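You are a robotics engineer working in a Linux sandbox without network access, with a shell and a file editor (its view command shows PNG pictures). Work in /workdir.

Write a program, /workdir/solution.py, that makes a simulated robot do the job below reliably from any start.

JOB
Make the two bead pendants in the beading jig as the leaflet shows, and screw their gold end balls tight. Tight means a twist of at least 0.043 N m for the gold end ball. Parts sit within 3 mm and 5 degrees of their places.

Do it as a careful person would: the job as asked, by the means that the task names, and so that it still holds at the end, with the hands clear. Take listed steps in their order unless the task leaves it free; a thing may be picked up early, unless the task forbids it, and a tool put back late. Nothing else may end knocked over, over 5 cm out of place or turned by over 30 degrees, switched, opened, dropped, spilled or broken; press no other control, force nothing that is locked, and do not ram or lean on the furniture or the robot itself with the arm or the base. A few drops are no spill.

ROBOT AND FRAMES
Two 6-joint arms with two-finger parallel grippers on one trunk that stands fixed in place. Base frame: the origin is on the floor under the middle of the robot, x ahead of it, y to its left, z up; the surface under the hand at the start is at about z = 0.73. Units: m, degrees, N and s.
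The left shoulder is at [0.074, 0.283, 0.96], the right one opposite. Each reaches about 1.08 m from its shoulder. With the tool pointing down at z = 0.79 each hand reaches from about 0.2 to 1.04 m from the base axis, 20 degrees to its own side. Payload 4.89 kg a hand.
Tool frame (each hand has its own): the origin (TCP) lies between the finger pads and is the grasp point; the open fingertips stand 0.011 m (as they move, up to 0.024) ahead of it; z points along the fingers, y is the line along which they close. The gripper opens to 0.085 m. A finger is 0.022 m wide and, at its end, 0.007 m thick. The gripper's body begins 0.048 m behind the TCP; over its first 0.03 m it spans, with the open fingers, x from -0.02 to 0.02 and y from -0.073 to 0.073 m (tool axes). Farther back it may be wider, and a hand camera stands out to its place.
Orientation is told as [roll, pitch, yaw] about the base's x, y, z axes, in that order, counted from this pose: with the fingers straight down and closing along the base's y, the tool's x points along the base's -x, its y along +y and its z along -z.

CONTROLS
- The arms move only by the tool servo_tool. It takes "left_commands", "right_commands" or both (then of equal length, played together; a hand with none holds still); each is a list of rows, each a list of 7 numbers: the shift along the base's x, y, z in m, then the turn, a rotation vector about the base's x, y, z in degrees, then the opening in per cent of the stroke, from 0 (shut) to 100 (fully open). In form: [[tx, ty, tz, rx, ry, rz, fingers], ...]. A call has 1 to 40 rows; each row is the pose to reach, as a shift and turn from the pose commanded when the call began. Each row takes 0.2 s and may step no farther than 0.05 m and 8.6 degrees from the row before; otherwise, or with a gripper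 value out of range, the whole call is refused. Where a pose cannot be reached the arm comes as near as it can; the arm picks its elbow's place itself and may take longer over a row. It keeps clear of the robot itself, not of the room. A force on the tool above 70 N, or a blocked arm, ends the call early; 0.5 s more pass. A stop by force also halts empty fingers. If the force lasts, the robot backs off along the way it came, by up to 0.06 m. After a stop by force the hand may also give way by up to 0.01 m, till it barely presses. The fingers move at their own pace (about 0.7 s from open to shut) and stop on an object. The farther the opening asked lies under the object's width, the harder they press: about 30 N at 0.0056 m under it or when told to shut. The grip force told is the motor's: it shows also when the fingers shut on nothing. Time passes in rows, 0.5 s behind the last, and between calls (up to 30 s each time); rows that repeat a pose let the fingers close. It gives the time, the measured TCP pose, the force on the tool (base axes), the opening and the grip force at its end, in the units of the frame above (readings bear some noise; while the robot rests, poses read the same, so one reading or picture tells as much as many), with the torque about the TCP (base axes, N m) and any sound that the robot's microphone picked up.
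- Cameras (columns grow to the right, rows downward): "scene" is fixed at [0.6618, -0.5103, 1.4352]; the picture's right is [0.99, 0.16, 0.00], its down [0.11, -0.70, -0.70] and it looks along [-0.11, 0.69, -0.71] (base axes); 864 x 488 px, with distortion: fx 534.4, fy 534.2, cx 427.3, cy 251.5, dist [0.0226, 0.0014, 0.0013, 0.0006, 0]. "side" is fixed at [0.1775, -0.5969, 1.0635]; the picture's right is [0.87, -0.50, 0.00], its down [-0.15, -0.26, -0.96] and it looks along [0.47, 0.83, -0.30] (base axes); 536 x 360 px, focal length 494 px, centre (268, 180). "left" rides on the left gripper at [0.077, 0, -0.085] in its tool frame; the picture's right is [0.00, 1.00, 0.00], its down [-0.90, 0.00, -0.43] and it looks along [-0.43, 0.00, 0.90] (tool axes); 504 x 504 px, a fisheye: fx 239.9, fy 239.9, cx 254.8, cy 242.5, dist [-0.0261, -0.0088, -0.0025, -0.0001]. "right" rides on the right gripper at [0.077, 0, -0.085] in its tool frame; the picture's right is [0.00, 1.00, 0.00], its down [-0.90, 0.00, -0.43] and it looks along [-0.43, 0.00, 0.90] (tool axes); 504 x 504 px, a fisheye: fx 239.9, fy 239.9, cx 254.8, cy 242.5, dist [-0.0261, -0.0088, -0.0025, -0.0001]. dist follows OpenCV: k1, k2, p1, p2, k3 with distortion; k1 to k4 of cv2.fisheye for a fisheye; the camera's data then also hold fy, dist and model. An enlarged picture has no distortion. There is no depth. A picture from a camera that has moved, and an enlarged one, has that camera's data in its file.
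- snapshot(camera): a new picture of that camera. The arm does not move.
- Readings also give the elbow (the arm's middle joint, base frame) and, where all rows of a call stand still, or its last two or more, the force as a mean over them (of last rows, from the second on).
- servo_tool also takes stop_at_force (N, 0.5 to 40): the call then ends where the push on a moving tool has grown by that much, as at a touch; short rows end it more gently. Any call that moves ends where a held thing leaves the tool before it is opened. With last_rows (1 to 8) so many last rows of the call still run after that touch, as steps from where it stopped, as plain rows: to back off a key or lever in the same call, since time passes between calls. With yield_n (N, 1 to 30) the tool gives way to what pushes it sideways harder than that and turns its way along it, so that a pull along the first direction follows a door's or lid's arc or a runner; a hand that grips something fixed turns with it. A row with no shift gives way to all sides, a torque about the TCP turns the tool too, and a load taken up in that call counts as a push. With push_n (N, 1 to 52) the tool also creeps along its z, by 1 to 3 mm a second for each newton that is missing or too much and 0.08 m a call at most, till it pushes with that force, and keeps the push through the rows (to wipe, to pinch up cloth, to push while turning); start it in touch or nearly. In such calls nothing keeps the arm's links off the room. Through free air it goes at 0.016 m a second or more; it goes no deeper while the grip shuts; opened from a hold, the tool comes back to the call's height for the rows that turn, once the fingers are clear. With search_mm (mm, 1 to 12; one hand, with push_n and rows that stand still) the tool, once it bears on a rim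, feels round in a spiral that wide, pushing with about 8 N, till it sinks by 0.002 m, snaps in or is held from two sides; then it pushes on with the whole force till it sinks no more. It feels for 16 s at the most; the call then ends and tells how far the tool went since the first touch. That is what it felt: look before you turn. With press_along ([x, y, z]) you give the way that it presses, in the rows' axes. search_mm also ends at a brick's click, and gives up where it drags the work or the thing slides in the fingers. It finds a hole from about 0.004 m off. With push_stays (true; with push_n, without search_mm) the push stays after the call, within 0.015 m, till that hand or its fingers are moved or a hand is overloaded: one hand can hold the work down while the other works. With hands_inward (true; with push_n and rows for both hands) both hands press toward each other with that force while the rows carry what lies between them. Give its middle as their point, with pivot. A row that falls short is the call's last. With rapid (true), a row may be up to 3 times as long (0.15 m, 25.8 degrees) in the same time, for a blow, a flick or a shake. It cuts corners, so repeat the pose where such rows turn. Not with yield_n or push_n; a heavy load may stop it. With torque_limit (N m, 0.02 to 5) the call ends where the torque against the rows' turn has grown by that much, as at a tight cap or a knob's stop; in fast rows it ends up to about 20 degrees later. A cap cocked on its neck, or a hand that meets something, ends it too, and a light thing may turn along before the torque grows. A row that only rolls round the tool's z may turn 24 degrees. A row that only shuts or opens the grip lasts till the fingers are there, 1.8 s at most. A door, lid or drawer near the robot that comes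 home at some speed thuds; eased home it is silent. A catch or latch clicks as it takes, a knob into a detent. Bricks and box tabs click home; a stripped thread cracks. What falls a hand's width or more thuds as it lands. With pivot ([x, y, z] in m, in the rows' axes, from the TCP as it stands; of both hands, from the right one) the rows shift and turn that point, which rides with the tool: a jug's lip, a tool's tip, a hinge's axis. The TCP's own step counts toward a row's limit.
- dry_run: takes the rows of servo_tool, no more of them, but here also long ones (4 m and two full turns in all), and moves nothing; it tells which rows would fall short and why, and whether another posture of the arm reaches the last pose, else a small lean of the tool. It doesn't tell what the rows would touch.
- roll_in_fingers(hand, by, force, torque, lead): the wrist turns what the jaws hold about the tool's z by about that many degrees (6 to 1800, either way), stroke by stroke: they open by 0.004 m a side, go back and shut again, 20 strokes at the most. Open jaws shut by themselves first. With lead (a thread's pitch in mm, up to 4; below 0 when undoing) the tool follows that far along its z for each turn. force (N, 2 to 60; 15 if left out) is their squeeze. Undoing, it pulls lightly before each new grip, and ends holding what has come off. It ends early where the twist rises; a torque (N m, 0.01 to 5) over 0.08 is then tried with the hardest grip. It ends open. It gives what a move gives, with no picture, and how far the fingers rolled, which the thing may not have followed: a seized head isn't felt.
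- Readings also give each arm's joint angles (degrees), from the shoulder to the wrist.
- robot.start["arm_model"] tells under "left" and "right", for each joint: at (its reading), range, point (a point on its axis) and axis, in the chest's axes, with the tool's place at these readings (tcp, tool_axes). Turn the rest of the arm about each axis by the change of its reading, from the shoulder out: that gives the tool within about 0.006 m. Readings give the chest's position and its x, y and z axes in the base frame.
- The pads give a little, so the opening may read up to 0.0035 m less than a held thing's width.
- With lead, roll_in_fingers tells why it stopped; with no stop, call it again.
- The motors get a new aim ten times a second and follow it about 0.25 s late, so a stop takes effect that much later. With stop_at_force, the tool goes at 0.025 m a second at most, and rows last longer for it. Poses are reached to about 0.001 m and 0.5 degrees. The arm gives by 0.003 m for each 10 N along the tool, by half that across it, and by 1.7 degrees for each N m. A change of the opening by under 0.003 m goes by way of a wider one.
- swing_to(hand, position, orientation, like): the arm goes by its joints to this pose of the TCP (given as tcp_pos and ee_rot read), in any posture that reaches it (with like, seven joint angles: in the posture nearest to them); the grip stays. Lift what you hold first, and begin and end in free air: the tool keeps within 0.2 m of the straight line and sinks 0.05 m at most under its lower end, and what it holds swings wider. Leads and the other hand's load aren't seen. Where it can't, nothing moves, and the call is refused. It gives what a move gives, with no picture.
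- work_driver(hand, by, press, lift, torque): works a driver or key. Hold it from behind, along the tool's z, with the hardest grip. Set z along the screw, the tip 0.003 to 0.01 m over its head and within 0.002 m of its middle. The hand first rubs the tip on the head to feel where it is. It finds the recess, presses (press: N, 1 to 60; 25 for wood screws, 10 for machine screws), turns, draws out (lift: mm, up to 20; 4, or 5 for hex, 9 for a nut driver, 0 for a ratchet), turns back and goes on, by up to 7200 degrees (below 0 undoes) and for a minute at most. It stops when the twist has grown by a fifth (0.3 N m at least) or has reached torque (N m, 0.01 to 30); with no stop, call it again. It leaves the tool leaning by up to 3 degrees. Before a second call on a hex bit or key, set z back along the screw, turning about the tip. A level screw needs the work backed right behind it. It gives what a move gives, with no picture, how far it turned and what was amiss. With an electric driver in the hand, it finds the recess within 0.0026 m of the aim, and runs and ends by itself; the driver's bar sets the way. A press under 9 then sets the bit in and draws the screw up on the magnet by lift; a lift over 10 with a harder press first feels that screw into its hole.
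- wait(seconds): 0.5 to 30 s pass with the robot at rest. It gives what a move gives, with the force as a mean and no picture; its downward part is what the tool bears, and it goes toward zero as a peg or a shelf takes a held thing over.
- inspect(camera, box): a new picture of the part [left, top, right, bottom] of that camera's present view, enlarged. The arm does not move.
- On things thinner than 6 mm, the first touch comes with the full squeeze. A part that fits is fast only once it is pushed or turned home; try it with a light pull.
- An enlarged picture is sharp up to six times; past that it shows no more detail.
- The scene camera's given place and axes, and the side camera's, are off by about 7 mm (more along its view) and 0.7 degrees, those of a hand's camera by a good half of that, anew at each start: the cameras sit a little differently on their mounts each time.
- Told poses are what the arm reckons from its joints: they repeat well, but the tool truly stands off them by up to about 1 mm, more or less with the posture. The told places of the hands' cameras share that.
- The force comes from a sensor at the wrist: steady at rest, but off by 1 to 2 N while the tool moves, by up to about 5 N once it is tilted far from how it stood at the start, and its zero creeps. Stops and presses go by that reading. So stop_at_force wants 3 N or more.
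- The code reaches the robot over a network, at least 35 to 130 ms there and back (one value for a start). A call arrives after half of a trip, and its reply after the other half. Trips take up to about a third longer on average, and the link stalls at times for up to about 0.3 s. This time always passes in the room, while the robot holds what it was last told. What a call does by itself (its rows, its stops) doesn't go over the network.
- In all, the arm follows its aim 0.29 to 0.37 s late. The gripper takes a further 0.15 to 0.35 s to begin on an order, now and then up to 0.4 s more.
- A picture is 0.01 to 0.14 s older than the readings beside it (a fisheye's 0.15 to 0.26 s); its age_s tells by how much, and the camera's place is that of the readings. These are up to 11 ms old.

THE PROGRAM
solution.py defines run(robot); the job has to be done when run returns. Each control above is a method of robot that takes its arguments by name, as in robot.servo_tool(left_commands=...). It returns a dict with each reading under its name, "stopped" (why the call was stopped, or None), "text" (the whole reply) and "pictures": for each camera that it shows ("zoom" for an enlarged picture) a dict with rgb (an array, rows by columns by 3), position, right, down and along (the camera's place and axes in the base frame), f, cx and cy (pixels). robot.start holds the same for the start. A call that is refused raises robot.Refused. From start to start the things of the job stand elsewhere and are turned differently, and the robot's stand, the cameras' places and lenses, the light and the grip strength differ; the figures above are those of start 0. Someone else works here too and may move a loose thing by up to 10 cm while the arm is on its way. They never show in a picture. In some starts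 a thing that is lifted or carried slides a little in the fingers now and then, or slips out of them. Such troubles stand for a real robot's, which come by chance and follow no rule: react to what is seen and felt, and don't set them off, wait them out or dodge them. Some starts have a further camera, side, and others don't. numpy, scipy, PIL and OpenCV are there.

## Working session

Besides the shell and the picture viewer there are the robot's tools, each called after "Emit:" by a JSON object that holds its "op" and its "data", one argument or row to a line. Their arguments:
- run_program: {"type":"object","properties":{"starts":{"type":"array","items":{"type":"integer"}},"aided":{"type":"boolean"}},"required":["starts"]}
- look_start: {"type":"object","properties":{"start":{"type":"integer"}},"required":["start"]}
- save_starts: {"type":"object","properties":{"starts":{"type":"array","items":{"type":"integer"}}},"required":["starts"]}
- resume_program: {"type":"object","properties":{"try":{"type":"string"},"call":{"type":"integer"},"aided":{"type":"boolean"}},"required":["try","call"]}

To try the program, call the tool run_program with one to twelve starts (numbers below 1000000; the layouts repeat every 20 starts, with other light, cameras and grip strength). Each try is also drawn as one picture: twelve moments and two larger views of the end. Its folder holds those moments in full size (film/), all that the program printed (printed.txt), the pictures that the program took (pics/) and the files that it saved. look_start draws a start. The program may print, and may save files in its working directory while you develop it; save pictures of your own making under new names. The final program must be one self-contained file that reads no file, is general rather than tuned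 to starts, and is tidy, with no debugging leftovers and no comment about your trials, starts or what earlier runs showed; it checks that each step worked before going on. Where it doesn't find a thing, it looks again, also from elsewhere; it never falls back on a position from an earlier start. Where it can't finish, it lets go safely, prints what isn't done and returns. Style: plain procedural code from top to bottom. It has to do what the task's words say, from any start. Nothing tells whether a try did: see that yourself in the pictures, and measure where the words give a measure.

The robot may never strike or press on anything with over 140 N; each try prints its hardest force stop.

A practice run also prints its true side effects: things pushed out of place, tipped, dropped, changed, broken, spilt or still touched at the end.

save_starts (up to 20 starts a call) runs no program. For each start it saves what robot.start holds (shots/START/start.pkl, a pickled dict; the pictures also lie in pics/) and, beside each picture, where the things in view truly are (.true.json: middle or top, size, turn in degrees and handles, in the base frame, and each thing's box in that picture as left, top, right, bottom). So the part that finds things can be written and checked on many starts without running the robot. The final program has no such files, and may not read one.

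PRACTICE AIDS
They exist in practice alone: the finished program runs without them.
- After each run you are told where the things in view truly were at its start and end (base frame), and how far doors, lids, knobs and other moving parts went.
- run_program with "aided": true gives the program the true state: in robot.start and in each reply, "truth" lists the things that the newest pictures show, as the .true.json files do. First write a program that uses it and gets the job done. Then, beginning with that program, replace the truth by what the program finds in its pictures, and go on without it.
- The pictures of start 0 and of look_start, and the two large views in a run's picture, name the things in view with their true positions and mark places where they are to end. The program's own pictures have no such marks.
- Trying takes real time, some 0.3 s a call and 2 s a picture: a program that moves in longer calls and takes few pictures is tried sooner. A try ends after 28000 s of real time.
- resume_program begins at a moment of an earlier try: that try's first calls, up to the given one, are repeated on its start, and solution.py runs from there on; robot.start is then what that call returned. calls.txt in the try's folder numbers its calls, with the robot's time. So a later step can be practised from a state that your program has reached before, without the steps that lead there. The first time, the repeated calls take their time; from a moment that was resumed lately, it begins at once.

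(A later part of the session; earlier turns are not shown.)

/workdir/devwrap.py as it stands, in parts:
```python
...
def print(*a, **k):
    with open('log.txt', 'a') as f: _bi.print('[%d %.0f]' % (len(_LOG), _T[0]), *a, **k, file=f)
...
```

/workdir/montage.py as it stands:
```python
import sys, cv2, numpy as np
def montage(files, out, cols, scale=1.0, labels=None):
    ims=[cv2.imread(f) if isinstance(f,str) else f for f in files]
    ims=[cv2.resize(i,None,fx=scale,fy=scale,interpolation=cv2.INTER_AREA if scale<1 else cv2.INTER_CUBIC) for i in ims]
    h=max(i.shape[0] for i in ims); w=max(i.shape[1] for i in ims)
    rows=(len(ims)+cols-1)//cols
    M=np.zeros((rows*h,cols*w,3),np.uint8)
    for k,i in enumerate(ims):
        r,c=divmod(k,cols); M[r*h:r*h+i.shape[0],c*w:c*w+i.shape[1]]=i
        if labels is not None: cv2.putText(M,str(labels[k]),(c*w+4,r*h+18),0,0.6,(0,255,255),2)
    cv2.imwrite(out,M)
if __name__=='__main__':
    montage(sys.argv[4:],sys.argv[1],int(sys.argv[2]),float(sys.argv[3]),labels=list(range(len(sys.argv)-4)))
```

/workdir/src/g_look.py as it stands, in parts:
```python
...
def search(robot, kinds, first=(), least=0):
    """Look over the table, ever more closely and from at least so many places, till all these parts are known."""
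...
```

Emit:
{"op": "run_program", "data": {
  "starts": [20,21,22,23,24,25],
  "aided": true
}}

```text
start 20: the program ran to its end; ended at 317 s after 283 calls; force stops 0; side effects: none; picture: runs/012_start20/film.png
truly, at the start (base frame, m): pendant bar middle [0.568, 0.293, 0.783], turned -68.0 degrees; silver spacer bead middle [0.476, -0.187, 0.735], turned -58.0 degrees; teal barrel bead middle [0.503, 0.104, 0.737], turned -83.0 degrees; cream round bead middle [0.685, -0.174, 0.739], turned -122.0 degrees; teal barrel bead middle [0.741, -0.01, 0.737], turned 67.0 degrees; silver spacer bead middle [0.525, -0.137, 0.735], turned -70.0 degrees; pendant bar middle [0.586, 0.248, 0.783], turned -68.0 degrees; black drum bead middle [0.549, -0.068, 0.736], turned -148.0 degrees; orange round bead middle [0.707, 0.177, 0.738], turned -69.0 degrees; red melon bead middle [0.66, 0.317, 0.739], turned 92.0 degrees; blue barrel bead middle [0.67, -0.044, 0.739], turned 106.0 degrees; gold end ball middle [0.549, 0.119, 0.737], turned -76.0 degrees; gold end ball middle [0.453, -0.105, 0.737], turned 60.0 degrees; findings block middle [0.577, 0.27, 0.741], turned -68.0 degrees; bead pattern card middle [0.785, 0.435, 0.856], turned -92.0 degrees; purple barrel bead middle [0.543, 0.168, 0.737], turned -90.0 degrees
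truly, at the end (base frame, m): pendant bar middle [0.638, 0.06, 0.79], turned -90.0 degrees; silver spacer bead middle [0.476, -0.187, 0.735], turned -58.0 degrees; teal barrel bead middle [0.503, 0.104, 0.737], turned -83.0 degrees; cream round bead middle [0.685, -0.174, 0.739], turned -122.0 degrees; teal barrel bead middle [0.741, -0.01, 0.737], turned 67.0 degrees; silver spacer bead middle [0.638, 0.131, 0.768], turned -68.0 degrees; pendant bar middle [0.638, 0.132, 0.79], turned -90.0 degrees; black drum bead middle [0.549, -0.068, 0.736], turned -148.0 degrees; orange round bead middle [0.707, 0.177, 0.738], turned -69.0 degrees; red melon bead middle [0.66, 0.317, 0.739], turned 92.0 degrees; blue barrel bead middle [0.67, -0.044, 0.739], turned 106.0 degrees; gold end ball middle [0.549, 0.119, 0.737], turned -76.0 degrees; gold end ball middle [0.453, -0.105, 0.737], turned 60.0 degrees; brass thumb nut middle [0.543, -0.463, 0.738], turned -90.0 degrees; findings block middle [0.577, 0.27, 0.741], turned -68.0 degrees; copper sheet middle [0.568, -0.283, 0.747], turned -90.0 degrees

start 21: the program ran to its end; ended at 312 s after 219 calls; force stops 0; side effects: none; picture: runs/012_start21/film.png
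truly, at the start (base frame, m): pendant bar middle [0.684, 0.339, 0.783], turned -103.0 degrees; silver spacer bead middle [0.555, 0.05, 0.735], turned 33.0 degrees; teal barrel bead middle [0.631, 0.219, 0.737], turned 61.0 degrees; cream round bead middle [0.538, -0.03, 0.739], turned -143.0 degrees; teal barrel bead middle [0.403, 0.234, 0.737], turned -13.0 degrees; silver spacer bead middle [0.506, 0.059, 0.735], turned -74.0 degrees; pendant bar middle [0.673, 0.292, 0.783], turned -103.0 degrees; black drum bead middle [0.567, -0.179, 0.736], turned -130.0 degrees; orange round bead middle [0.513, 0.016, 0.738], turned 10.0 degrees; red melon bead middle [0.479, -0.038, 0.739], turned -165.0 degrees; blue barrel bead middle [0.639, -0.158, 0.739], turned -127.0 degrees; gold end ball middle [0.614, -0.037, 0.737], turned -92.0 degrees; gold end ball middle [0.592, 0.153, 0.737], turned -88.0 degrees; green round bead middle [0.613, -0.099, 0.738], turned -90.0 degrees; findings block middle [0.678, 0.315, 0.741], turned -103.0 degrees; bead pattern card middle [0.838, 0.482, 0.856], turned -99.0 degrees
truly, at the end (base frame, m): pendant bar middle [0.638, 0.06, 0.79], turned -90.0 degrees; silver spacer bead middle [0.555, 0.05, 0.735], turned 33.0 degrees; teal barrel bead middle [0.631, 0.219, 0.737], turned 61.0 degrees; cream round bead middle [0.538, -0.03, 0.739], turned -143.0 degrees; teal barrel bead middle [0.403, 0.234, 0.737], turned -13.0 degrees; silver spacer bead middle [0.505, 0.057, 0.735], turned -61.0 degrees; pendant bar middle [0.638, 0.133, 0.79], turned -90.0 degrees; black drum bead middle [0.567, -0.179, 0.736], turned -130.0 degrees; orange round bead middle [0.513, 0.016, 0.738], turned 10.0 degrees; red melon bead middle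 [0.479, -0.038, 0.739], turned -165.0 degrees; blue barrel bead middle [0.639, -0.158, 0.739], turned -127.0 degrees; gold end ball middle [0.614, -0.037, 0.737], turned -92.0 degrees; gold end ball middle [0.592, 0.153, 0.737], turned -88.0 degrees; brass thumb nut middle [0.543, -0.463, 0.738], turned -90.0 degrees; copper sheet middle [0.568, -0.283, 0.747], turned -90.0 degrees; purple barrel bead middle [0.543, 0.168, 0.737], turned -90.0 degrees

start 22: the program did not end by itself; ended at 33 s after 26 calls; force stops 0; side effects: none; picture: runs/012_start22/film.png
truly, at the start (base frame, m): pendant bar middle [0.776, 0.302, 0.783], turned -82.0 degrees; silver spacer bead middle [0.489, -0.085, 0.735], turned -52.0 degrees; teal barrel bead middle [0.72, 0.38, 0.737], turned 96.0 degrees; cream round bead middle [0.636, -0.044, 0.739], turned 50.0 degrees; teal barrel bead middle [0.633, 0.347, 0.737], turned 31.0 degrees; silver spacer bead middle [0.576, 0.014, 0.735], turned -19.0 degrees; pendant bar middle [0.783, 0.255, 0.783], turned -82.0 degrees; black drum bead middle [0.651, 0.247, 0.736], turned 138.0 degrees; orange round bead middle [0.821, 0.139, 0.738], turned -120.0 degrees; red melon bead middle [0.704, 0.267, 0.739], turned -91.0 degrees; blue barrel bead middle [0.752, -0.021, 0.739], turned -138.0 degrees; gold end ball middle [0.806, 0.058, 0.737], turned -77.0 degrees; gold end ball middle [0.632, 0.107, 0.737], turned -93.0 degrees; green round bead middle [0.713, -0.099, 0.738], turned -90.0 degrees; copper sheet middle [0.668, -0.283, 0.747], turned -90.0 degrees; plate rest middle [0.718, -0.283, 0.738], turned -90.0 degrees
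truly, at the end (base frame, m): pendant bar middle [0.776, 0.302, 0.783], turned -82.0 degrees; silver spacer bead middle [0.489, -0.085, 0.735], turned -52.0 degrees; teal barrel bead middle [0.72, 0.38, 0.737], turned 96.0 degrees; cream round bead middle [0.636, -0.044, 0.739], turned 50.0 degrees; teal barrel bead middle [0.633, 0.347, 0.737], turned 31.0 degrees; silver spacer bead middle [0.576, 0.014, 0.735], turned -19.0 degrees; pendant bar middle [0.783, 0.255, 0.783], turned -82.0 degrees; black drum bead middle [0.651, 0.247, 0.736], turned 138.0 degrees; orange round bead middle [0.821, 0.139, 0.738], turned -120.0 degrees; red melon bead middle [0.704, 0.267, 0.739], turned -91.0 degrees; blue barrel bead middle [0.752, -0.021, 0.739], turned -138.0 degrees; gold end ball middle [0.806, 0.058, 0.737], turned -77.0 degrees; gold end ball middle [0.632, 0.107, 0.737], turned -93.0 degrees; findings block middle [0.78, 0.278, 0.741], turned -82.0 degrees; purple barrel bead middle [0.643, 0.168, 0.737], turned -90.0 degrees; bead pattern card middle [0.907, 0.464, 0.856], turned -103.0 degrees

start 23: the program ran to its end; ended at 431 s after 264 calls; force stops 0; side effects: none; picture: runs/012_start23/film.png
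truly, at the start (base frame, m): pendant bar middle [0.558, 0.267, 0.783], turned -55.0 degrees; silver spacer bead middle [0.572, 0.093, 0.735], turned -90.0 degrees; teal barrel bead middle [0.737, 0.329, 0.737], turned -88.0 degrees; cream round bead middle [0.726, 0.188, 0.739], turned 136.0 degrees; teal barrel bead middle [0.58, 0.015, 0.737], turned -141.0 degrees; silver spacer bead middle [0.531, -0.046, 0.735], turned -142.0 degrees; pendant bar middle [0.585, 0.228, 0.783], turned -55.0 degrees; black drum bead middle [0.547, -0.105, 0.736], turned -28.0 degrees; orange round bead middle [0.481, 0.239, 0.738], turned -25.0 degrees; red melon bead middle [0.719, 0.113, 0.739], turned -22.0 degrees; blue barrel bead middle [0.439, -0.067, 0.739], turned 159.0 degrees; gold end ball middle [0.511, 0.045, 0.737], turned 112.0 degrees; gold end ball middle [0.691, -0.011, 0.737], turned -127.0 degrees; bead pattern card middle [0.809, 0.474, 0.856], turned -74.0 degrees; findings block middle [0.571, 0.247, 0.741], turned -55.0 degrees; green round bead middle [0.613, -0.099, 0.738], turned -90.0 degrees
truly, at the end (base frame, m): pendant bar middle [0.638, 0.132, 0.79], turned -90.0 degrees; silver spacer bead middle [0.572, 0.089, 0.735], turned -80.0 degrees; teal barrel bead middle [0.737, 0.329, 0.737], turned -88.0 degrees; cream round bead middle [0.726, 0.188, 0.739], turned 136.0 degrees; teal barrel bead middle [0.58, 0.015, 0.737], turned -141.0 degrees; silver spacer bead middle [0.531, -0.046, 0.735], turned -142.0 degrees; pendant bar middle [0.638, 0.061, 0.79], turned -90.0 degrees; black drum bead middle [0.547, -0.105, 0.736], turned -28.0 degrees; orange round bead middle [0.481, 0.239, 0.738], turned -25.0 degrees; red melon bead middle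 [0.719, 0.113, 0.739], turned -22.0 degrees; blue barrel bead middle [0.439, -0.067, 0.739], turned 159.0 degrees; gold end ball middle [0.511, 0.045, 0.737], turned 112.0 degrees; gold end ball middle [0.691, -0.011, 0.737], turned -127.0 degrees; brass thumb nut middle [0.543, -0.463, 0.738], turned -90.0 degrees; findings block middle [0.572, 0.247, 0.741], turned -55.0 degrees; copper sheet middle [0.568, -0.283, 0.747], turned -90.0 degrees

start 24: the program ran to its end; ended at 254 s after 164 calls; force stops 0; side effects: none; picture: runs/012_start24/film.png
truly, at the start (base frame, m): pendant bar middle [0.686, 0.28, 0.783], turned -104.0 degrees; silver spacer bead middle [0.691, -0.133, 0.735], turned 105.0 degrees; teal barrel bead middle [0.509, 0.262, 0.737], turned -111.0 degrees; cream round bead middle [0.727, 0.008, 0.739], turned -117.0 degrees; teal barrel bead middle [0.633, 0.39, 0.737], turned -64.0 degrees; silver spacer bead middle [0.713, 0.059, 0.735], turned 8.0 degrees; pendant bar middle [0.674, 0.233, 0.783], turned -104.0 degrees; black drum bead middle [0.585, -0.173, 0.736], turned 162.0 degrees; orange round bead middle [0.449, 0.208, 0.738], turned -2.0 degrees; red melon bead middle [0.707, 0.173, 0.739], turned -91.0 degrees; blue barrel bead middle [0.547, 0.208, 0.739], turned 16.0 degrees; gold end ball middle [0.522, 0.339, 0.737], turned 110.0 degrees; gold end ball middle [0.675, -0.03, 0.737], turned -131.0 degrees; findings block middle [0.68, 0.257, 0.741], turned -104.0 degrees; bead pattern card middle [0.791, 0.482, 0.856], turned -86.0 degrees; green round bead middle [0.613, -0.099, 0.738], turned -90.0 degrees
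truly, at the end (base frame, m): pendant bar middle [0.638, 0.132, 0.79], turned -90.0 degrees; silver spacer bead middle [0.692, -0.125, 0.735], turned 112.0 degrees; teal barrel bead middle [0.509, 0.262, 0.737], turned -111.0 degrees; cream round bead middle [0.727, 0.008, 0.739], turned -117.0 degrees; teal barrel bead middle [0.633, 0.39, 0.737], turned -64.0 degrees; silver spacer bead middle [0.713, 0.059, 0.735], turned 8.0 degrees; pendant bar middle [0.638, 0.06, 0.79], turned -90.0 degrees; black drum bead middle [0.585, -0.173, 0.736], turned 162.0 degrees; orange round bead middle [0.449, 0.208, 0.738], turned -2.0 degrees; red melon bead middle [0.707, 0.173, 0.739], turned -91.0 degrees; blue barrel bead middle [0.547, 0.208, 0.739], turned 16.0 degrees; gold end ball middle [0.522, 0.339, 0.737], turned 110.0 degrees; gold end ball middle [0.675, -0.03, 0.737], turned -131.0 degrees; brass thumb nut middle [0.543, -0.463, 0.738], turned -90.0 degrees; copper sheet middle [0.568, -0.283, 0.747], turned -90.0 degrees; purple barrel bead middle [0.543, 0.168, 0.737], turned -90.0 degrees

start 25: the program ran to its end; ended at 628 s after 390 calls; force stops 0; side effects: none; picture: runs/012_start25/film.png
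truly, at the start (base frame, m): pendant bar middle [0.573, 0.404, 0.783], turned -98.0 degrees; silver spacer bead middle [0.68, 0.045, 0.735], turned 80.0 degrees; teal barrel bead middle [0.687, 0.417, 0.737], turned -41.0 degrees; cream round bead middle [0.736, 0.191, 0.739], turned -19.0 degrees; teal barrel bead middle [0.463, 0.417, 0.737], turned -141.0 degrees; silver spacer bead middle [0.757, -0.038, 0.735], turned -1.0 degrees; pendant bar middle [0.566, 0.356, 0.783], turned -98.0 degrees; black drum bead middle [0.656, -0.038, 0.736], turned -60.0 degrees; orange round bead middle [0.5, 0.139, 0.738], turned -41.0 degrees; red melon bead middle [0.462, 0.301, 0.739], turned 19.0 degrees; blue barrel bead middle [0.722, 0.063, 0.739], turned -23.0 degrees; gold end ball middle [0.559, 0.137, 0.737], turned -156.0 degrees; gold end ball middle [0.462, 0.168, 0.737], turned -101.0 degrees; green round bead middle [0.613, 0.001, 0.738], turned -90.0 degrees; bead pattern card middle [0.727, 0.569, 0.856], turned -87.0 degrees; findings block middle [0.569, 0.38, 0.741], turned -98.0 degrees
truly, at the end (base frame, m): pendant bar middle [0.638, 0.232, 0.79], turned -90.0 degrees; silver spacer bead middle [0.639, 0.232, 0.768], turned 68.0 degrees; teal barrel bead middle [0.638, 0.233, 0.78], turned -41.0 degrees; cream round bead middle [0.638, 0.233, 0.796], turned -21.0 degrees; teal barrel bead middle [0.638, 0.233, 0.812], turned -142.0 degrees; silver spacer bead middle [0.757, -0.035, 0.735], turned -41.0 degrees; pendant bar middle [0.638, 0.161, 0.79], turned -90.0 degrees; black drum bead middle [0.638, 0.16, 0.769], turned -62.0 degrees; orange round bead middle [0.638, 0.161, 0.784], turned -40.0 degrees; red melon bead middle [0.638, 0.161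, 0.801], turned 21.0 degrees; blue barrel bead middle [0.638, 0.161, 0.82], turned -23.0 degrees; gold end ball middle [0.559, 0.137, 0.737], turned -156.0 degrees; gold end ball middle [0.462, 0.168, 0.737], turned -101.0 degrees; findings block middle [0.569, 0.38, 0.741], turned -98.0 degrees; brass thumb nut middle [0.543, -0.363, 0.738], turned -90.0 degrees; purple barrel bead middle [0.543, 0.268, 0.737], turned -90.0 degrees
```

```bash
cd /workdir; cut -c1-190 runs/012_start21/log.txt | grep -v '\*' | head -60; echo; cat runs/012_start22/printed.txt | tail -5; tail -5 runs/012_start22/log.txt | cut -c1-200; tail -3 runs/012_start22/calls.txt
```

```text
[13 18] calibrate left 0.9057297706604004 [ 0.6375  0.0958 -0.0939] [ 0.1519 -0.184   0.0779] [ 2.7348  2.6032 -7.1037] 0.2021534964113124
[16 26] name_bar [np.float64(0.6710786018192041), np.float64(0.2905130539709875)] 0.8974399595775483 [0.6721 0.2912 0.756 ] 0.8036071 [  0.6775   0.3146 -13.    ]
[17 26] name_bar [np.float64(0.681578601819204), np.float64(0.3370130539709875)] 0.9321139723347772 [0.6826 0.3378 0.756 ] 0.82055193 [  0.6774   0.3144 -12.5   ]
[18 26]   spot 0.73 gold [ 0.613  -0.0362  0.737 ] 0.53
[19 26]   spot 0.73 teal [0.6309 0.2188 0.737 ] 0.68
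[20 26]   spot 0.73 purple [0.5421 0.1679 0.737 ] 0.71
[21 26]   spot 0.69 teal [0.4008 0.2332 0.737 ] 0.61
[22 26]   spot 0.6 silver [0.5537 0.05   0.735 ] 0.61
[30 47]   spot 0.72 green [ 0.6122 -0.099   0.738 ] 0.72
[31 47]   spot 0.7 cream [ 0.5372 -0.0307  0.739 ] 0.76
[32 47]   spot 0.6 black [ 0.566  -0.1789  0.7365] 0.53
[33 47]   spot 0.53 red [ 0.4778 -0.0388  0.7395] 0.59
[34 47]   spot 0.51 blue [ 0.6377 -0.1582  0.739 ] 0.84
[38 47]   spot 0.4 silver [0.5056 0.0585 0.735 ] 0.66
[42 56]   spot 0.53 orange [0.512  0.0159 0.738 ] 0.88
[57 65]   spot 0.16 gold [0.5915 0.1529 0.737 ] 0.75
[59 65] STEP ('left', 'bar')
[61 71] name_bar [0.6826 0.3378] 0.8851920492866185 [0.683  0.3377 0.756 ] 0.9484883 [  0.6778   0.3143 -12.5   ]
[65 76]   in hand bar 0.9 [-0.4422 -0.6268 -0.0006] 0 seat [-0.1642 -0.     57.4996] gap 0.0036 TRUE pendan [-1.2  0.1 30.5] tilt 0 yaw -103.0
[68 81]   in hand bar 0.53 [-0.4481 -0.5975 -0.0008] 0 seat [-0.1642 -0.     57.4996] gap 0.0036 TRUE pendan [-1.   0.4 30. ] tilt 0 yaw -60.0
[70 84]   bar stop [ 0.1661 -0.0684 14.2012] [-0.2, -0.4, 0.1]
[72 86]   in hand bar 0.6 [-0.6737 -0.6102 -0.0012] 0 seat [-0.1642 -0.     57.4996] gap 0.0036 TRUE pendan [-0.9  0.5 29.7] tilt 0 yaw -60.0
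[74 89]   bar stop [-0.2084 -0.5795 14.0016] [-0.2, 0.1, 0.7]
[76 91]   in hand bar 0.55 [-1.1256 -0.2492 -0.002 ] 0 seat [-0.1642 -0.     57.4996] gap 0.0036 TRUE pendan [-0.4  0.4 29.7] tilt 0 yaw -61.0
[78 94]   bar stop [ 0.4441 -0.4232 14.4024] [0.0, -0.6, 1.3]
[80 96]   in hand bar 0.48 [-0.447  -0.4048  0.0008] 0 seat [-0.1642 -0.     57.4996] gap 0.0036 TRUE pendan [-0.5  0.2 29.8] tilt 0 yaw -61.0
[82 99]   bar stop [-0.2735 -0.1635 14.2997] [0.7, -0.3, 0.6]
[84 102]   in hand bar 0.66 [-0.7176 -0.4326  0.0025] 0 seat [-0.1642 -0.     57.4996] gap 0.0036 TRUE pendan [-0.4  0.3 29.9] tilt 0 yaw -81.0
[86 105]   bar stop [-0.0529 -0.0504  9.8979] [0.1, 0.4, -0.4]
[91 114] name_bar [0.6721 0.2912] 0.9069687932744621 [0.6723 0.2905 0.756 ] 0.9363906 [  0.6777   0.3139 -13.    ]
[95 120]   in hand bar 0.89 [-0.6889 -1.0099  0.    ] 0 seat [-0.0789 -0.     56.8   ] gap 0.0036 TRUE pendan [-0.7  0.3 29.8] tilt 0 yaw -103.0
[98 125]   in hand bar 0.6 [ 0.0044 -0.4346 -0.0015] 0 seat [-0.0789 -0.     56.8   ] gap 0.0036 TRUE pendan [-0.5  0.5 29.8] tilt 0 yaw -90.0
[100 129]   bar stop [0.1285 0.2953 0.0015] [0.3, 0.0, 0.9]
[103 131]   bar set 0.5901478142677127 [-0.4262  0.3629  0.    ]
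[103 131] STEP ('right', 'bar')
[105 134] name_bar [0.683  0.3377] 0.9054179164074463 [0.683  0.3366 0.756 ] 0.9212841 [  0.6778   0.3132 -12.5   ]
[109 139]   in hand bar 0.9 [-0.4605 -0.6046  0.004 ] 0 seat [-0.3297  0.     56.8993] gap 0.0036 TRUE pendan [-0.3  0.6 29.9] tilt 0 yaw -88.0
[112 145]   in hand bar 0.6 [-0.2374 -0.578  -0.0014] 0 seat [-0.3297  0.     56.8993] gap 0.0036 TRUE pendan [-1.1  0.6 29.8] tilt 0 yaw -76.0
[114 147]   bar stop [ 0.039   0.351  13.2021] [0.3, -0.2, 0.1]
[116 150]   in hand bar 0.65 [-0.4489 -0.6074 -0.0018] 0 seat [-0.3297  0.     56.8993] gap 0.0036 TRUE pendan [-0.8 -0.5 29.8] tilt 0 yaw -80.0
[118 152]   bar stop [-0.5496 -0.2767 12.3025] [0.3, 0.0, 0.2]
[120 155]   in hand bar 0.62 [-0.6754 -0.2454 -0.0016] 0 seat [-0.3297  0.     56.8993] gap 0.0036 TRUE pendan [-0.7 -0.3 30.1] tilt 0 yaw -80.0
[122 157]   bar stop [ 0.2775 -0.3191 14.8023] [0.1, 0.1, 1.0]
[124 160]   in hand bar 0.62 [ 0.2565 -0.3741 -0.0009] 0 seat [-0.3297  0.     56.8993] gap 0.0036 TRUE pendan [-1.   0.2 29.5] tilt 0 yaw -70.0
[126 162]   bar stop [-0.3908  0.274  14.2016] [0.1, 0.1, 0.5]
[128 165]   in hand bar 0.65 [-0.1913 -0.2153 -0.    ] 0 seat [-0.3297  0.     56.8993] gap 0.0036 TRUE pendan [-1.1  0.3 29.8] tilt 0 yaw -90.0
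[130 169]   bar stop [ 0.248   0.0267 -0.0993] [0.4, -0.1, 0.6]
[133 172]   bar set 0.6059441017987564 [-0.1816  0.2181  0.    ]
[133 172] STEP ('left', 'silver')
[135 174]   yaw -39.975 room 0.010740865492387374
[137 178]   low look [ 0.4416 -0.1346  0.    ] 0.816777027982951
[141 183]   in hand silver 0.6 [-0.513   0.0034 -0.0009] 0 seat [-0.3369 -0.     20.6995] gap 0.014 TRUE silver [ 0.3  0.5 20.7] tilt 0 yaw -73.0
[144 187]   in hand silver 0.61 [-0.2353 -0.616  -0.    ] 35 seat [-0.3369 -0.     20.6995] gap 0.014 TRUE silver [ 0.3  0.4 20.7] tilt 0 yaw -33.0
[144 187] SLID silver (array([-0.0006, -0.0006,  0.0207]), 35)
[149 196]   yaw -40.0 room 0.010542174308915053
[151 201]   low look [ 0.3284 -0.2953  0.    ] 0.7979866559866194
[155 205]   in hand silver 0.6 [-0.7109 -0.0086  0.    ] 0 seat [ 0.1578  0.     20.7999] gap 0.014 TRUE silver [ 0.4  0.2 20.8] tilt 0 yaw -72.0
[158 209]   in hand silver 0.65 [-0.234  -0.6073  0.0008] 35 seat [ 0.1578  0.     20.7999] gap 0.014 TRUE silver [ 0.6 -0.2 20.9] tilt 0 yaw -36.0
[158 209] SLID silver (array([-0.0001, -0.0006,  0.0208]), 35)
[163 218]   yaw -39.925 room 0.010274374511892831

[20 27]   spot 0.7 black [0.651  0.2468 0.7365] 0.68
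[22 27]   spot 0.69 gold [0.8053 0.0588 0.737 ] 0.68
[23 27]   spot 0.68 orange [0.8203 0.1384 0.738 ] 0.87
[24 27]   spot 0.68 teal [0.7197 0.3793 0.737 ] 0.76
[25 27]   spot 0.66 red [0.7033 0.2668 0.7395] 0.64
24 32.7 s inspect
25 33.1 s inspect
26 33.4 s inspect
```

```bash
cd /workdir && cat > sl.py <<'E'
import sys,re
for run in sys.argv[2:]:
    print('==',run)
    for l in open(f'/workdir/runs/{run}/log.txt'):
        if re.search(sys.argv[1],l):
            l=re.sub(r'np\.float\d+\(([^)]*)\)',r'\1',l.rstrip())
            l=re.sub(r'(-?\d+\.\d{3})\d+',r'\1',l); l=re.sub(r'seat \[[^\]]*\]','',l); l=re.sub(r' +',' ',l)
            print(l[:200])
E
python3 sl.py 'hand bar|bar stop|bar set|calib' 012_start20 012_start23 012_start24 012_start25; ls runs/012_start22 runs/012_start22/pics | tail -12; cat runs/012_start22/printed.txt; dmesg 2>/dev/null | tail -3; free -m; nproc
```

```text
== 012_start20
[13 18] calibrate left 0.948 [0.637 0.096 0.104] [-0.113 -0.148 -0.285] [-3.715 -1.131 -3.648] 0.191
[56 63] in hand bar 0.91 [-0.241 0.174 0.000] 0 gap 0.003 TRUE pendan [-1.6 -0. 29.9] tilt 0 yaw -68.0
[59 68] in hand bar 0.61 [-0.453 -0.042 -0.000] 0 gap 0.003 TRUE pendan [-1.4 -0.5 29.8] tilt 0 yaw -90.0
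[61 72] bar stop [0.531 0.177 0.000] [0.1, 0.7, 0.7]
[64 75] bar set 0.532 [-0.003 0.046 0. ]
[70 83] in hand bar 0.92 [0.458 0.002 0. ] 0 gap 0.003 TRUE pendan [-0.7 -0.3 29.9] tilt 0 yaw -68.0
[73 88] in hand bar 0.63 [ 0.226 -0.191 -0.000] 0 gap 0.003 TRUE pendan [-0. -0.3 29.8] tilt 0 yaw -90.0
[75 92] bar stop [ 0.279 -0.172 0.200] [0.3, 0.7, 0.4]
[78 95] bar set 0.519 [-0.852 -0.377 0. ]
== 012_start23
[13 19] calibrate left 0.958 [0.638 0.095 0.122] [0.402 0.278 0.151] [-3.192 0.495 0.195] 0.228
[89 143] calibrate right 0.945 [ 0.637 0.095 -0.134] [-0.102 -0.356 0.156] [ 4.357 2.692 -9.531] 0.125
[156 261] in hand bar 0.91 [-0.231 -0.795 0.004 ] 0 gap 0.003 TRUE pendan [ 0. -0.2 30.1] tilt 0 yaw -55.0
[159 266] in hand bar 0.59 [-0.456 -0.615 -0.001] 0 gap 0.003 TRUE pendan [-0.1 0.3 30.1] tilt 0 yaw -90.0
[161 270] bar stop [ 0.002 -0.167 0.003] [0.0, -0.3, 0.6]
[164 273] bar set 0.510 [0.218 0.387 0. ]
[170 281] in hand bar 0.91 [ 0.213 -0.603 -0.001] 0 gap 0.003 TRUE pendan [-0.8 -0.1 29.6] tilt 0 yaw -55.0
[173 286] in hand bar 0.62 [-0.237 -0.601 0.000] 0 gap 0.003 TRUE pendan [-0.9 0.4 29.2] tilt 0 yaw -90.0
[175 290] bar stop [ 0.307 0.146 -0.300] [0.0, -0.4, 0.4]
[178 293] bar set 0.447 [ 0.863 -0.219 0. ]
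== 012_start24
[13 19] calibrate left 0.945 [ 0.637 0.097 -0.285 ] [ 0.161 -0.624 -0.007] [ 1.584 5.687 -6.504] 0.302
[56 72] in hand bar 0.89 [-0.453 1.198 -0.003] 0 gap 0.003 TRUE pendan [-0.6 0.4 29.7] tilt 0 yaw -104.0
[59 76] in hand bar 0.57 [-0.672 1.597 -0.005] 0 gap 0.003 TRUE pendan [-0. -0.2 29.5] tilt 0 yaw -90.0
[61 80] bar stop [ 0.081 0.269 -0.094] [-0.1, -0.2, 0.4]
[64 83] bar set 0.522 [-1.252 -0.010 0. ]
[70 91] in hand bar 0.89 [-0.685 1.381 -0.002] 0 gap 0.003 TRUE pendan [-0.2 0.2 30.2] tilt 0 yaw -104.0
[73 96] in hand bar 0.62 [-0.677 1.775 0.001] 0 gap 0.003 TRUE pendan [-0.4 -0.5 30. ] tilt 0 yaw -90.0
[75 100] bar stop [ 0.784 0.345 -0.102] [0.1, 0.4, 0.5]
[78 103] bar set 0.475 [-0.373 0.02 0. ]
== 012_start25
[13 22] calibrate left 0.939 [ 0.637 0.196 -0.182] [ 0.241 -0.259 0.199] [-0.689 -0.307 3.203] 0.066
[54 82] in hand bar 0.88 [-0.283 0.580 0.001 ] 0 gap 0.003 TRUE pendan [-0.5 0.8 30. ] tilt 0 yaw -98.0
[57 87] in hand bar 0.6 [-0.231 0.762 -0.001] 0 gap 0.003 TRUE pendan [-0.6 1.2 29.9] tilt 0 yaw -90.0
[59 92] bar stop [-0.368 0.212 -0.198] [0.6, 0.3, 0.8]
[62 94] bar set 0.537 [-0.418 0.385 0. ]
[68 103] in hand bar 0.9 [0.219 0.812 0.004] 0 gap 0.003 TRUE pendan [ 0.2 1.1 29.8] tilt 0 yaw -98.0
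[71 108] in hand bar 0.62 [-0.000 0.373 0.001] 0 gap 0.003 TRUE pendan [-0.2 -0.2 29.1] tilt 0 yaw -90.0
[73 112] bar stop [ 0.629 -0.476 -0.201 ] [0.8, 0.0, 1.3]
[76 115] bar set 0.460 [0.213 0.457 0. ]
025_zoom.json
025_zoom.png
026_zoom.json
026_zoom.png
027_zoom.json
027_zoom.png
029_zoom.json
029_zoom.png
030_zoom.json
030_zoom.png
031_zoom.json
031_zoom.png
               total        used        free      shared  buff/cache   available
Mem:            3984         301        3739          13         135        3683
Swap:              0           0           0
2
```

```bash
cd /workdir && python3 sl.py 'in hand (sil|bla|tea|ora|cre|red|blu)|bead stop|threaded|MISS|LOST|NOT|FAIL|BLOCK|EMPTY|Stopped|Trace' 012_start25 | head -48; python3 sl.py 'MISS|LOST|NOT|FAIL|BLOCK|EMPTY|Stopped|Trace' 012_start20 012_start21 012_start23 012_start24
```

```text
== 012_start25
[84 126] in hand silver 0.61 [-0.000 0.396 0.001] 0 gap 0.013 TRUE silver [-0.4 0. 21. ] tilt 0 yaw 79.0
[87 131] in hand silver 0.59 [0.000 0.172 0.000] 30 gap 0.013 TRUE silver [ 0. 0.2 21.4] tilt 0 yaw 79.0
[98 150] in hand silver 0.6 [-0.240 0.583 0. ] 0 gap 0.013 TRUE silver [-1. 0.5 20.6] tilt 0 yaw 79.0
[101 154] in hand silver 0.59 [-0.000 0.578 0. ] 25 gap 0.013 TRUE silver [-0.7 0.2 20.4] tilt 0 yaw 79.0
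[112 173] in hand silver 0.61 [-0.000 0.371 0. ] 0 gap 0.013 TRUE silver [-0.5 0.9 20.9] tilt 0 yaw 78.0
[115 178] in hand silver 0.57 [0.238 0.766 0. ] 25 gap 0.013 TRUE silver [ 0.1 0.5 21.2] tilt 0 yaw 78.0
[126 197] in hand silver 0.56 [0.238 0.58 0. ] 0 gap 0.013 TRUE silver [ 0.5 0.8 21.3] tilt 0 yaw 67.0
[129 201] in hand silver 0.51 [0.477 0.018 0. ] 30 gap 0.013 TRUE silver [-0.2 0.4 21.4] tilt 0 yaw 67.0
[140 221] in hand silver 0.57 [-0.001 1.167 0. ] 0 gap 0.013 TRUE silver [-0.8 0.5 20.9] tilt 0 yaw 68.0
[143 225] in hand silver 0.49 [-0.719 0.223 0. ] -15 gap 0.013 TRUE silver [-0.2 0.2 19. ] tilt 0 yaw 68.0
[154 244] in hand silver 0.58 [0.237 1.182 0. ] 0 gap 0.013 TRUE silver [-0.6 0.8 20.9] tilt 0 yaw 68.0
[157 249] in hand silver 0.47 [-0.240 0.972 0. ] 5 gap 0.013 TRUE silver [ 0.1 0.6 21.1] tilt 0 yaw 68.0
[161 257] bead stop [ 0.782 -0.177 0. ] [0.5, 0.4, 1.1] 0.013
[164 260] threaded 0.455 [ 0.638 -0.784 0. ] (38.181, 0.194, 0.880, 0.770)
[172 272] in hand black 0.63 [-0.721 0.569 0. ] -5 gap 0.014 TRUE black [-0.9 0.6 19.1] tilt 0 yaw -62.0
[175 277] in hand black 0.72 [-0.480 0.393 0. ] -5 gap 0.014 TRUE black [ 0. 0.6 19.1] tilt 0 yaw -62.0
[179 285] bead stop [-0.014 0.241 -0.6 ] [0.1, 0.0, 0.7] 0.014
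[182 288] threaded 0.592 [-0.209 0.236 0. ] (30.0, 0.125, 0.268, 0.354)
[190 301] in hand teal 0.78 [ 0.216 0.775 -0.002] 0 gap 0.016 TRUE teal b [-0.4 0.4 18.7] tilt 0 yaw -41.0
[193 305] in hand teal 0.68 [-0.722 0.195 -0.002] -5 gap 0.016 TRUE teal b [-0.4 0.3 18.6] tilt 0 yaw -41.0
[197 313] bead stop [ 0.390 -0.258 -0.095] [0.3, 0.1, 1.0] 0.016
[200 316] threaded 0.606 [0.006 0.424 0. ] (171.25, 0.510, 0.606, 0.851)
[208 328] in hand orange 0.72 [0.018 0.379 0. ] 0 gap 0.019 TRUE orange [ 0.5 0.1 17.4] tilt 2 yaw -40.0
[211 332] in hand orange 0.74 [0.477 0.352 0. ] -10 gap 0.019 TRUE orange [-0. -0.1 17. ] tilt 2 yaw -40.0
[215 340] bead stop [ 0.358 -0.196 -0.200] [0.1, 0.2, 1.4] 0.019
[218 343] threaded 0.613 [0.438 0.411 0. ] (22.173, 0.784, 1.113, 0.960)
[226 354] in hand cream 0.55 [-0.001 0.403 0.001] 0 gap 0.020 TRUE cream [-0.3 0.4 17.1] tilt 0 yaw -21.0
[229 358] in hand cream 0.61 [-0.483 0.191 0.001] -10 gap 0.020 TRUE cream [ 0.1 0.3 16.5] tilt 0 yaw -21.0
[233 365] bead stop [ 0.848 -0.059 -0.400] [0.0, -0.2, 0.7] 0.020
[236 368] threaded 0.695 [0.441 0.755 0. ] (38.076, 0.284, 1.355, 0.907)
[244 379] in hand red 0.64 [-0.260 0.589 -0.002] 0 gap 0.022 TRUE red me [ 0.6 0.5 16.6] tilt 1 yaw 20.0
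[247 384] in hand red 0.65 [-0.237 0.388 -0.001] -15 gap 0.022 TRUE red me [ 0.6 0.5 16.3] tilt 1 yaw 20.0
[258 404] in hand red 0.63 [-0.241 0.386 0.000] 0 gap 0.022 TRUE red me [ 0.6 0.3 16.2] tilt 2 yaw 21.0
[261 408] in hand red 0.64 [-0.484 0.570 0.001 ] -10 gap 0.022 TRUE red me [ 0.2 1. 16.4] tilt 2 yaw 21.0
[265 416] bead stop [ 0.102 -0.079 -0.501] [0.1, -0.2, 1.2] 0.022
[268 418] threaded 0.647 [-0.659 0.576 0. ] (2.142, 0.682, 0.938, 0.780)
[276 431] in hand teal 0.74 [-0.001 0.594 0. ] 0 gap 0.016 TRUE teal b [ 0. 0.5 18.9] tilt 0 yaw -142.0
[279 436] in hand teal 0.69 [-0.240 0.605 0. ] -5 gap 0.016 TRUE teal b [ 0.4 0.3 18.3] tilt 0 yaw -142.0
[283 442] bead stop [ 0.511 0.455 -0.4 ] [0.7, 0.2, 1.3] 0.016
[286 445] threaded 0.630 [0.002 0.608 0. ] (171.627, 0.494, 0.664, 0.896)
[294 456] in hand blue 0.62 [-0.241 0.389 0.000] -5 gap 0.016 TRUE blue b [ 0.1 0.9 16.7] tilt 1 yaw -23.0
[297 461] in hand blue 0.61 [-1.209 0.401 0. ] 0 gap 0.016 TRUE blue b [ 0. 0.9 15.6] tilt 0 yaw -23.0
[301 467] bead stop [ 0.200 0.148 -1.502] [0.1, 0.0, 0.7] 0.016
[304 470] threaded 0.716 [-0.450 0.616 0. ] (230.454, 0.505, 0.664, 1.609)
[312 482] in hand silver 0.62 [-0.480 0.606 0. ] 0 gap 0.014 TRUE silver [ 0.1 0.5 21. ] tilt 1 yaw -1.0
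[315 487] in hand silver 0.63 [-0.479 0.587 0. ] 30 gap 0.014 TRUE silver [ 0.1 0.4 21.2] tilt 1 yaw -1.0
[326 507] in hand silver 0.63 [-0.000 0.773 0. ] 0 gap 0.014 TRUE silver [-0.8 0.3 21. ] tilt 1 yaw -1.0
== 012_start20
[126 174] NOT THERE black [ 0.548 -0.068] None
[156 202] NOT THERE black [ 0.548 -0.068] None
[188 230] NOT THERE black [ 0.548 -0.068] None
[221 259] NOT THERE black [ 0.548 -0.068] None
[252 286] NOT THERE black [ 0.548 -0.068] None
[281 311] NOT THERE black [ 0.548 -0.068] None
[281 311] Stopped: no black bead was found. Not done: black bead (right), teal bead (left), orange bead (right), cream bead (left), red bead (right), teal bead (left), blue bead (right), silver bead (
== 012_start21
[217 306] Stopped: the silver bead could not be put in place. Not done: silver bead (left), black bead (right), teal bead (left), orange bead (right), cream bead (left), red bead (right), teal bead (l
== 012_start23
[262 425] Stopped: the silver bead could not be put in place. Not done: silver bead (left), black bead (right), teal bead (left), orange bead (right), cream bead (left), red bead (right), teal bead (l
== 012_start24
[162 247] Stopped: the silver bead could not be put in place. Not done: silver bead (left), black bead (right), teal bead (left), orange bead (right), cream bead (left), red bead (right), teal bead (l
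```

```bash
cd /workdir && cat runs/012_start22/pics/031_zoom.json | head -c 600; echo; cat > t.py <<'E'
from lib import *
import time,resource
j=json.load(open('runs/012_start22/pics/031_zoom.json'))
print(j.keys())
E
python3 t.py; cat runs/012_start22/calls.txt | tail -14; tail -12 runs/012_start22/log.txt | cut -c1-150; ls -la --time-style=full-iso runs/012_start22 | head; ls -la --time-style=full-iso runs/012_start2[01345]/calls.pkl
```

```text
{"position": [0.6906, 0.2549, 1.0436], "right": [-0.0044, 1.0, -0.004], "down": [0.9029, 0.0057, 0.4298], "along": [0.4298, -0.0017, -0.9029], "f": 294.8, "cx": 632.2, "cy": 632.2, "age_s": 0.216}
dict_keys(['position', 'right', 'down', 'along', 'f', 'cx', 'cy', 'age_s'])
13 19.5 s inspect
14 27.0 s servo_tool
15 27.1 s snapshot
16 27.4 s inspect
17 27.9 s inspect
18 28.6 s inspect
19 29.2 s inspect
20 30.0 s inspect
21 30.4 s inspect
22 31.7 s inspect
23 32.3 s inspect
24 32.7 s inspect
25 33.1 s inspect
26 33.4 s inspect
[13 19] calibrate left 0.864095151424408 [ 0.7372  0.0956 -0.0148] [ 0.0518 -0.2161 -0.1356] [-0.4895 -2.351  -3.0991] 0.16932280907383612
[16 27] name_bar [np.float64(0.7741475418943595), np.float64(0.2995036684168518)] 0.9162839219344575 [0.7755 0.3014 0.756 ] 0.9545153 [0.7789 0.2776 8
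[17 27] name_bar [np.float64(0.7816475418943594), np.float64(0.2530036684168518)] 0.8915175399129328 [0.7824 0.2537 0.756 ] 0.9575557 [0.779  0.2775 8
[18 27]   spot 0.74 purple [0.6428 0.168  0.737 ] 0.75
[19 27]   spot 0.73 gold [0.6316 0.1065 0.737 ] 0.88
[20 27]   spot 0.7 black [0.651  0.2468 0.7365] 0.68
[22 27]   spot 0.69 gold [0.8053 0.0588 0.737 ] 0.68
[23 27]   spot 0.68 orange [0.8203 0.1384 0.738 ] 0.87
[24 27]   spot 0.68 teal [0.7197 0.3793 0.737 ] 0.76
[25 27]   spot 0.66 red [0.7033 0.2668 0.7395] 0.64
total 1288
drwxr-xr-x  4 agent agent    4096 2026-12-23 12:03:05.731562242 +0000 .
drwxr-xr-x 23 agent agent    4096 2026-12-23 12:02:07.587560444 +0000 ..
-rw-r--r--  1 agent agent     480 1970-01-01 00:00:00.000000000 +0000 calls.txt
drwxr-xr-x  2 agent agent    4096 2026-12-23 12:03:05.723562241 +0000 film
-rw-r--r--  1 agent agent 1245055 1970-01-01 00:00:00.000000000 +0000 film.png
-rw-r--r--  1 agent agent     827 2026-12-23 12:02:36.599561341 +0000 log.txt
drwxr-xr-x  2 agent agent    4096 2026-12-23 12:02:39.342481715 +0000 pics
-rw-r--r--  1 agent agent       0 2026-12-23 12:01:07.691558592 +0000 printed.txt
-rw-r--r--  1 agent agent   46113 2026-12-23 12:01:07.130320993 +0000 solution.py
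-rw-r--r-- 1 agent agent 1092314 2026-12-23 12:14:36.231583591 +0000 runs/012_start20/calls.pkl
-rw-r--r-- 1 agent agent  962089 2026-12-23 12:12:40.679580018 +0000 runs/012_start21/calls.pkl
-rw-r--r-- 1 agent agent 1066565 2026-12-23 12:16:07.099586401 +0000 runs/012_start23/calls.pkl
-rw-r--r-- 1 agent agent  711763 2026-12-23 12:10:54.604023966 +0000 runs/012_start24/calls.pkl
-rw-r--r-- 1 agent agent 1763673 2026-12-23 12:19:42.931593074 +0000 runs/012_start25/calls.pkl
```

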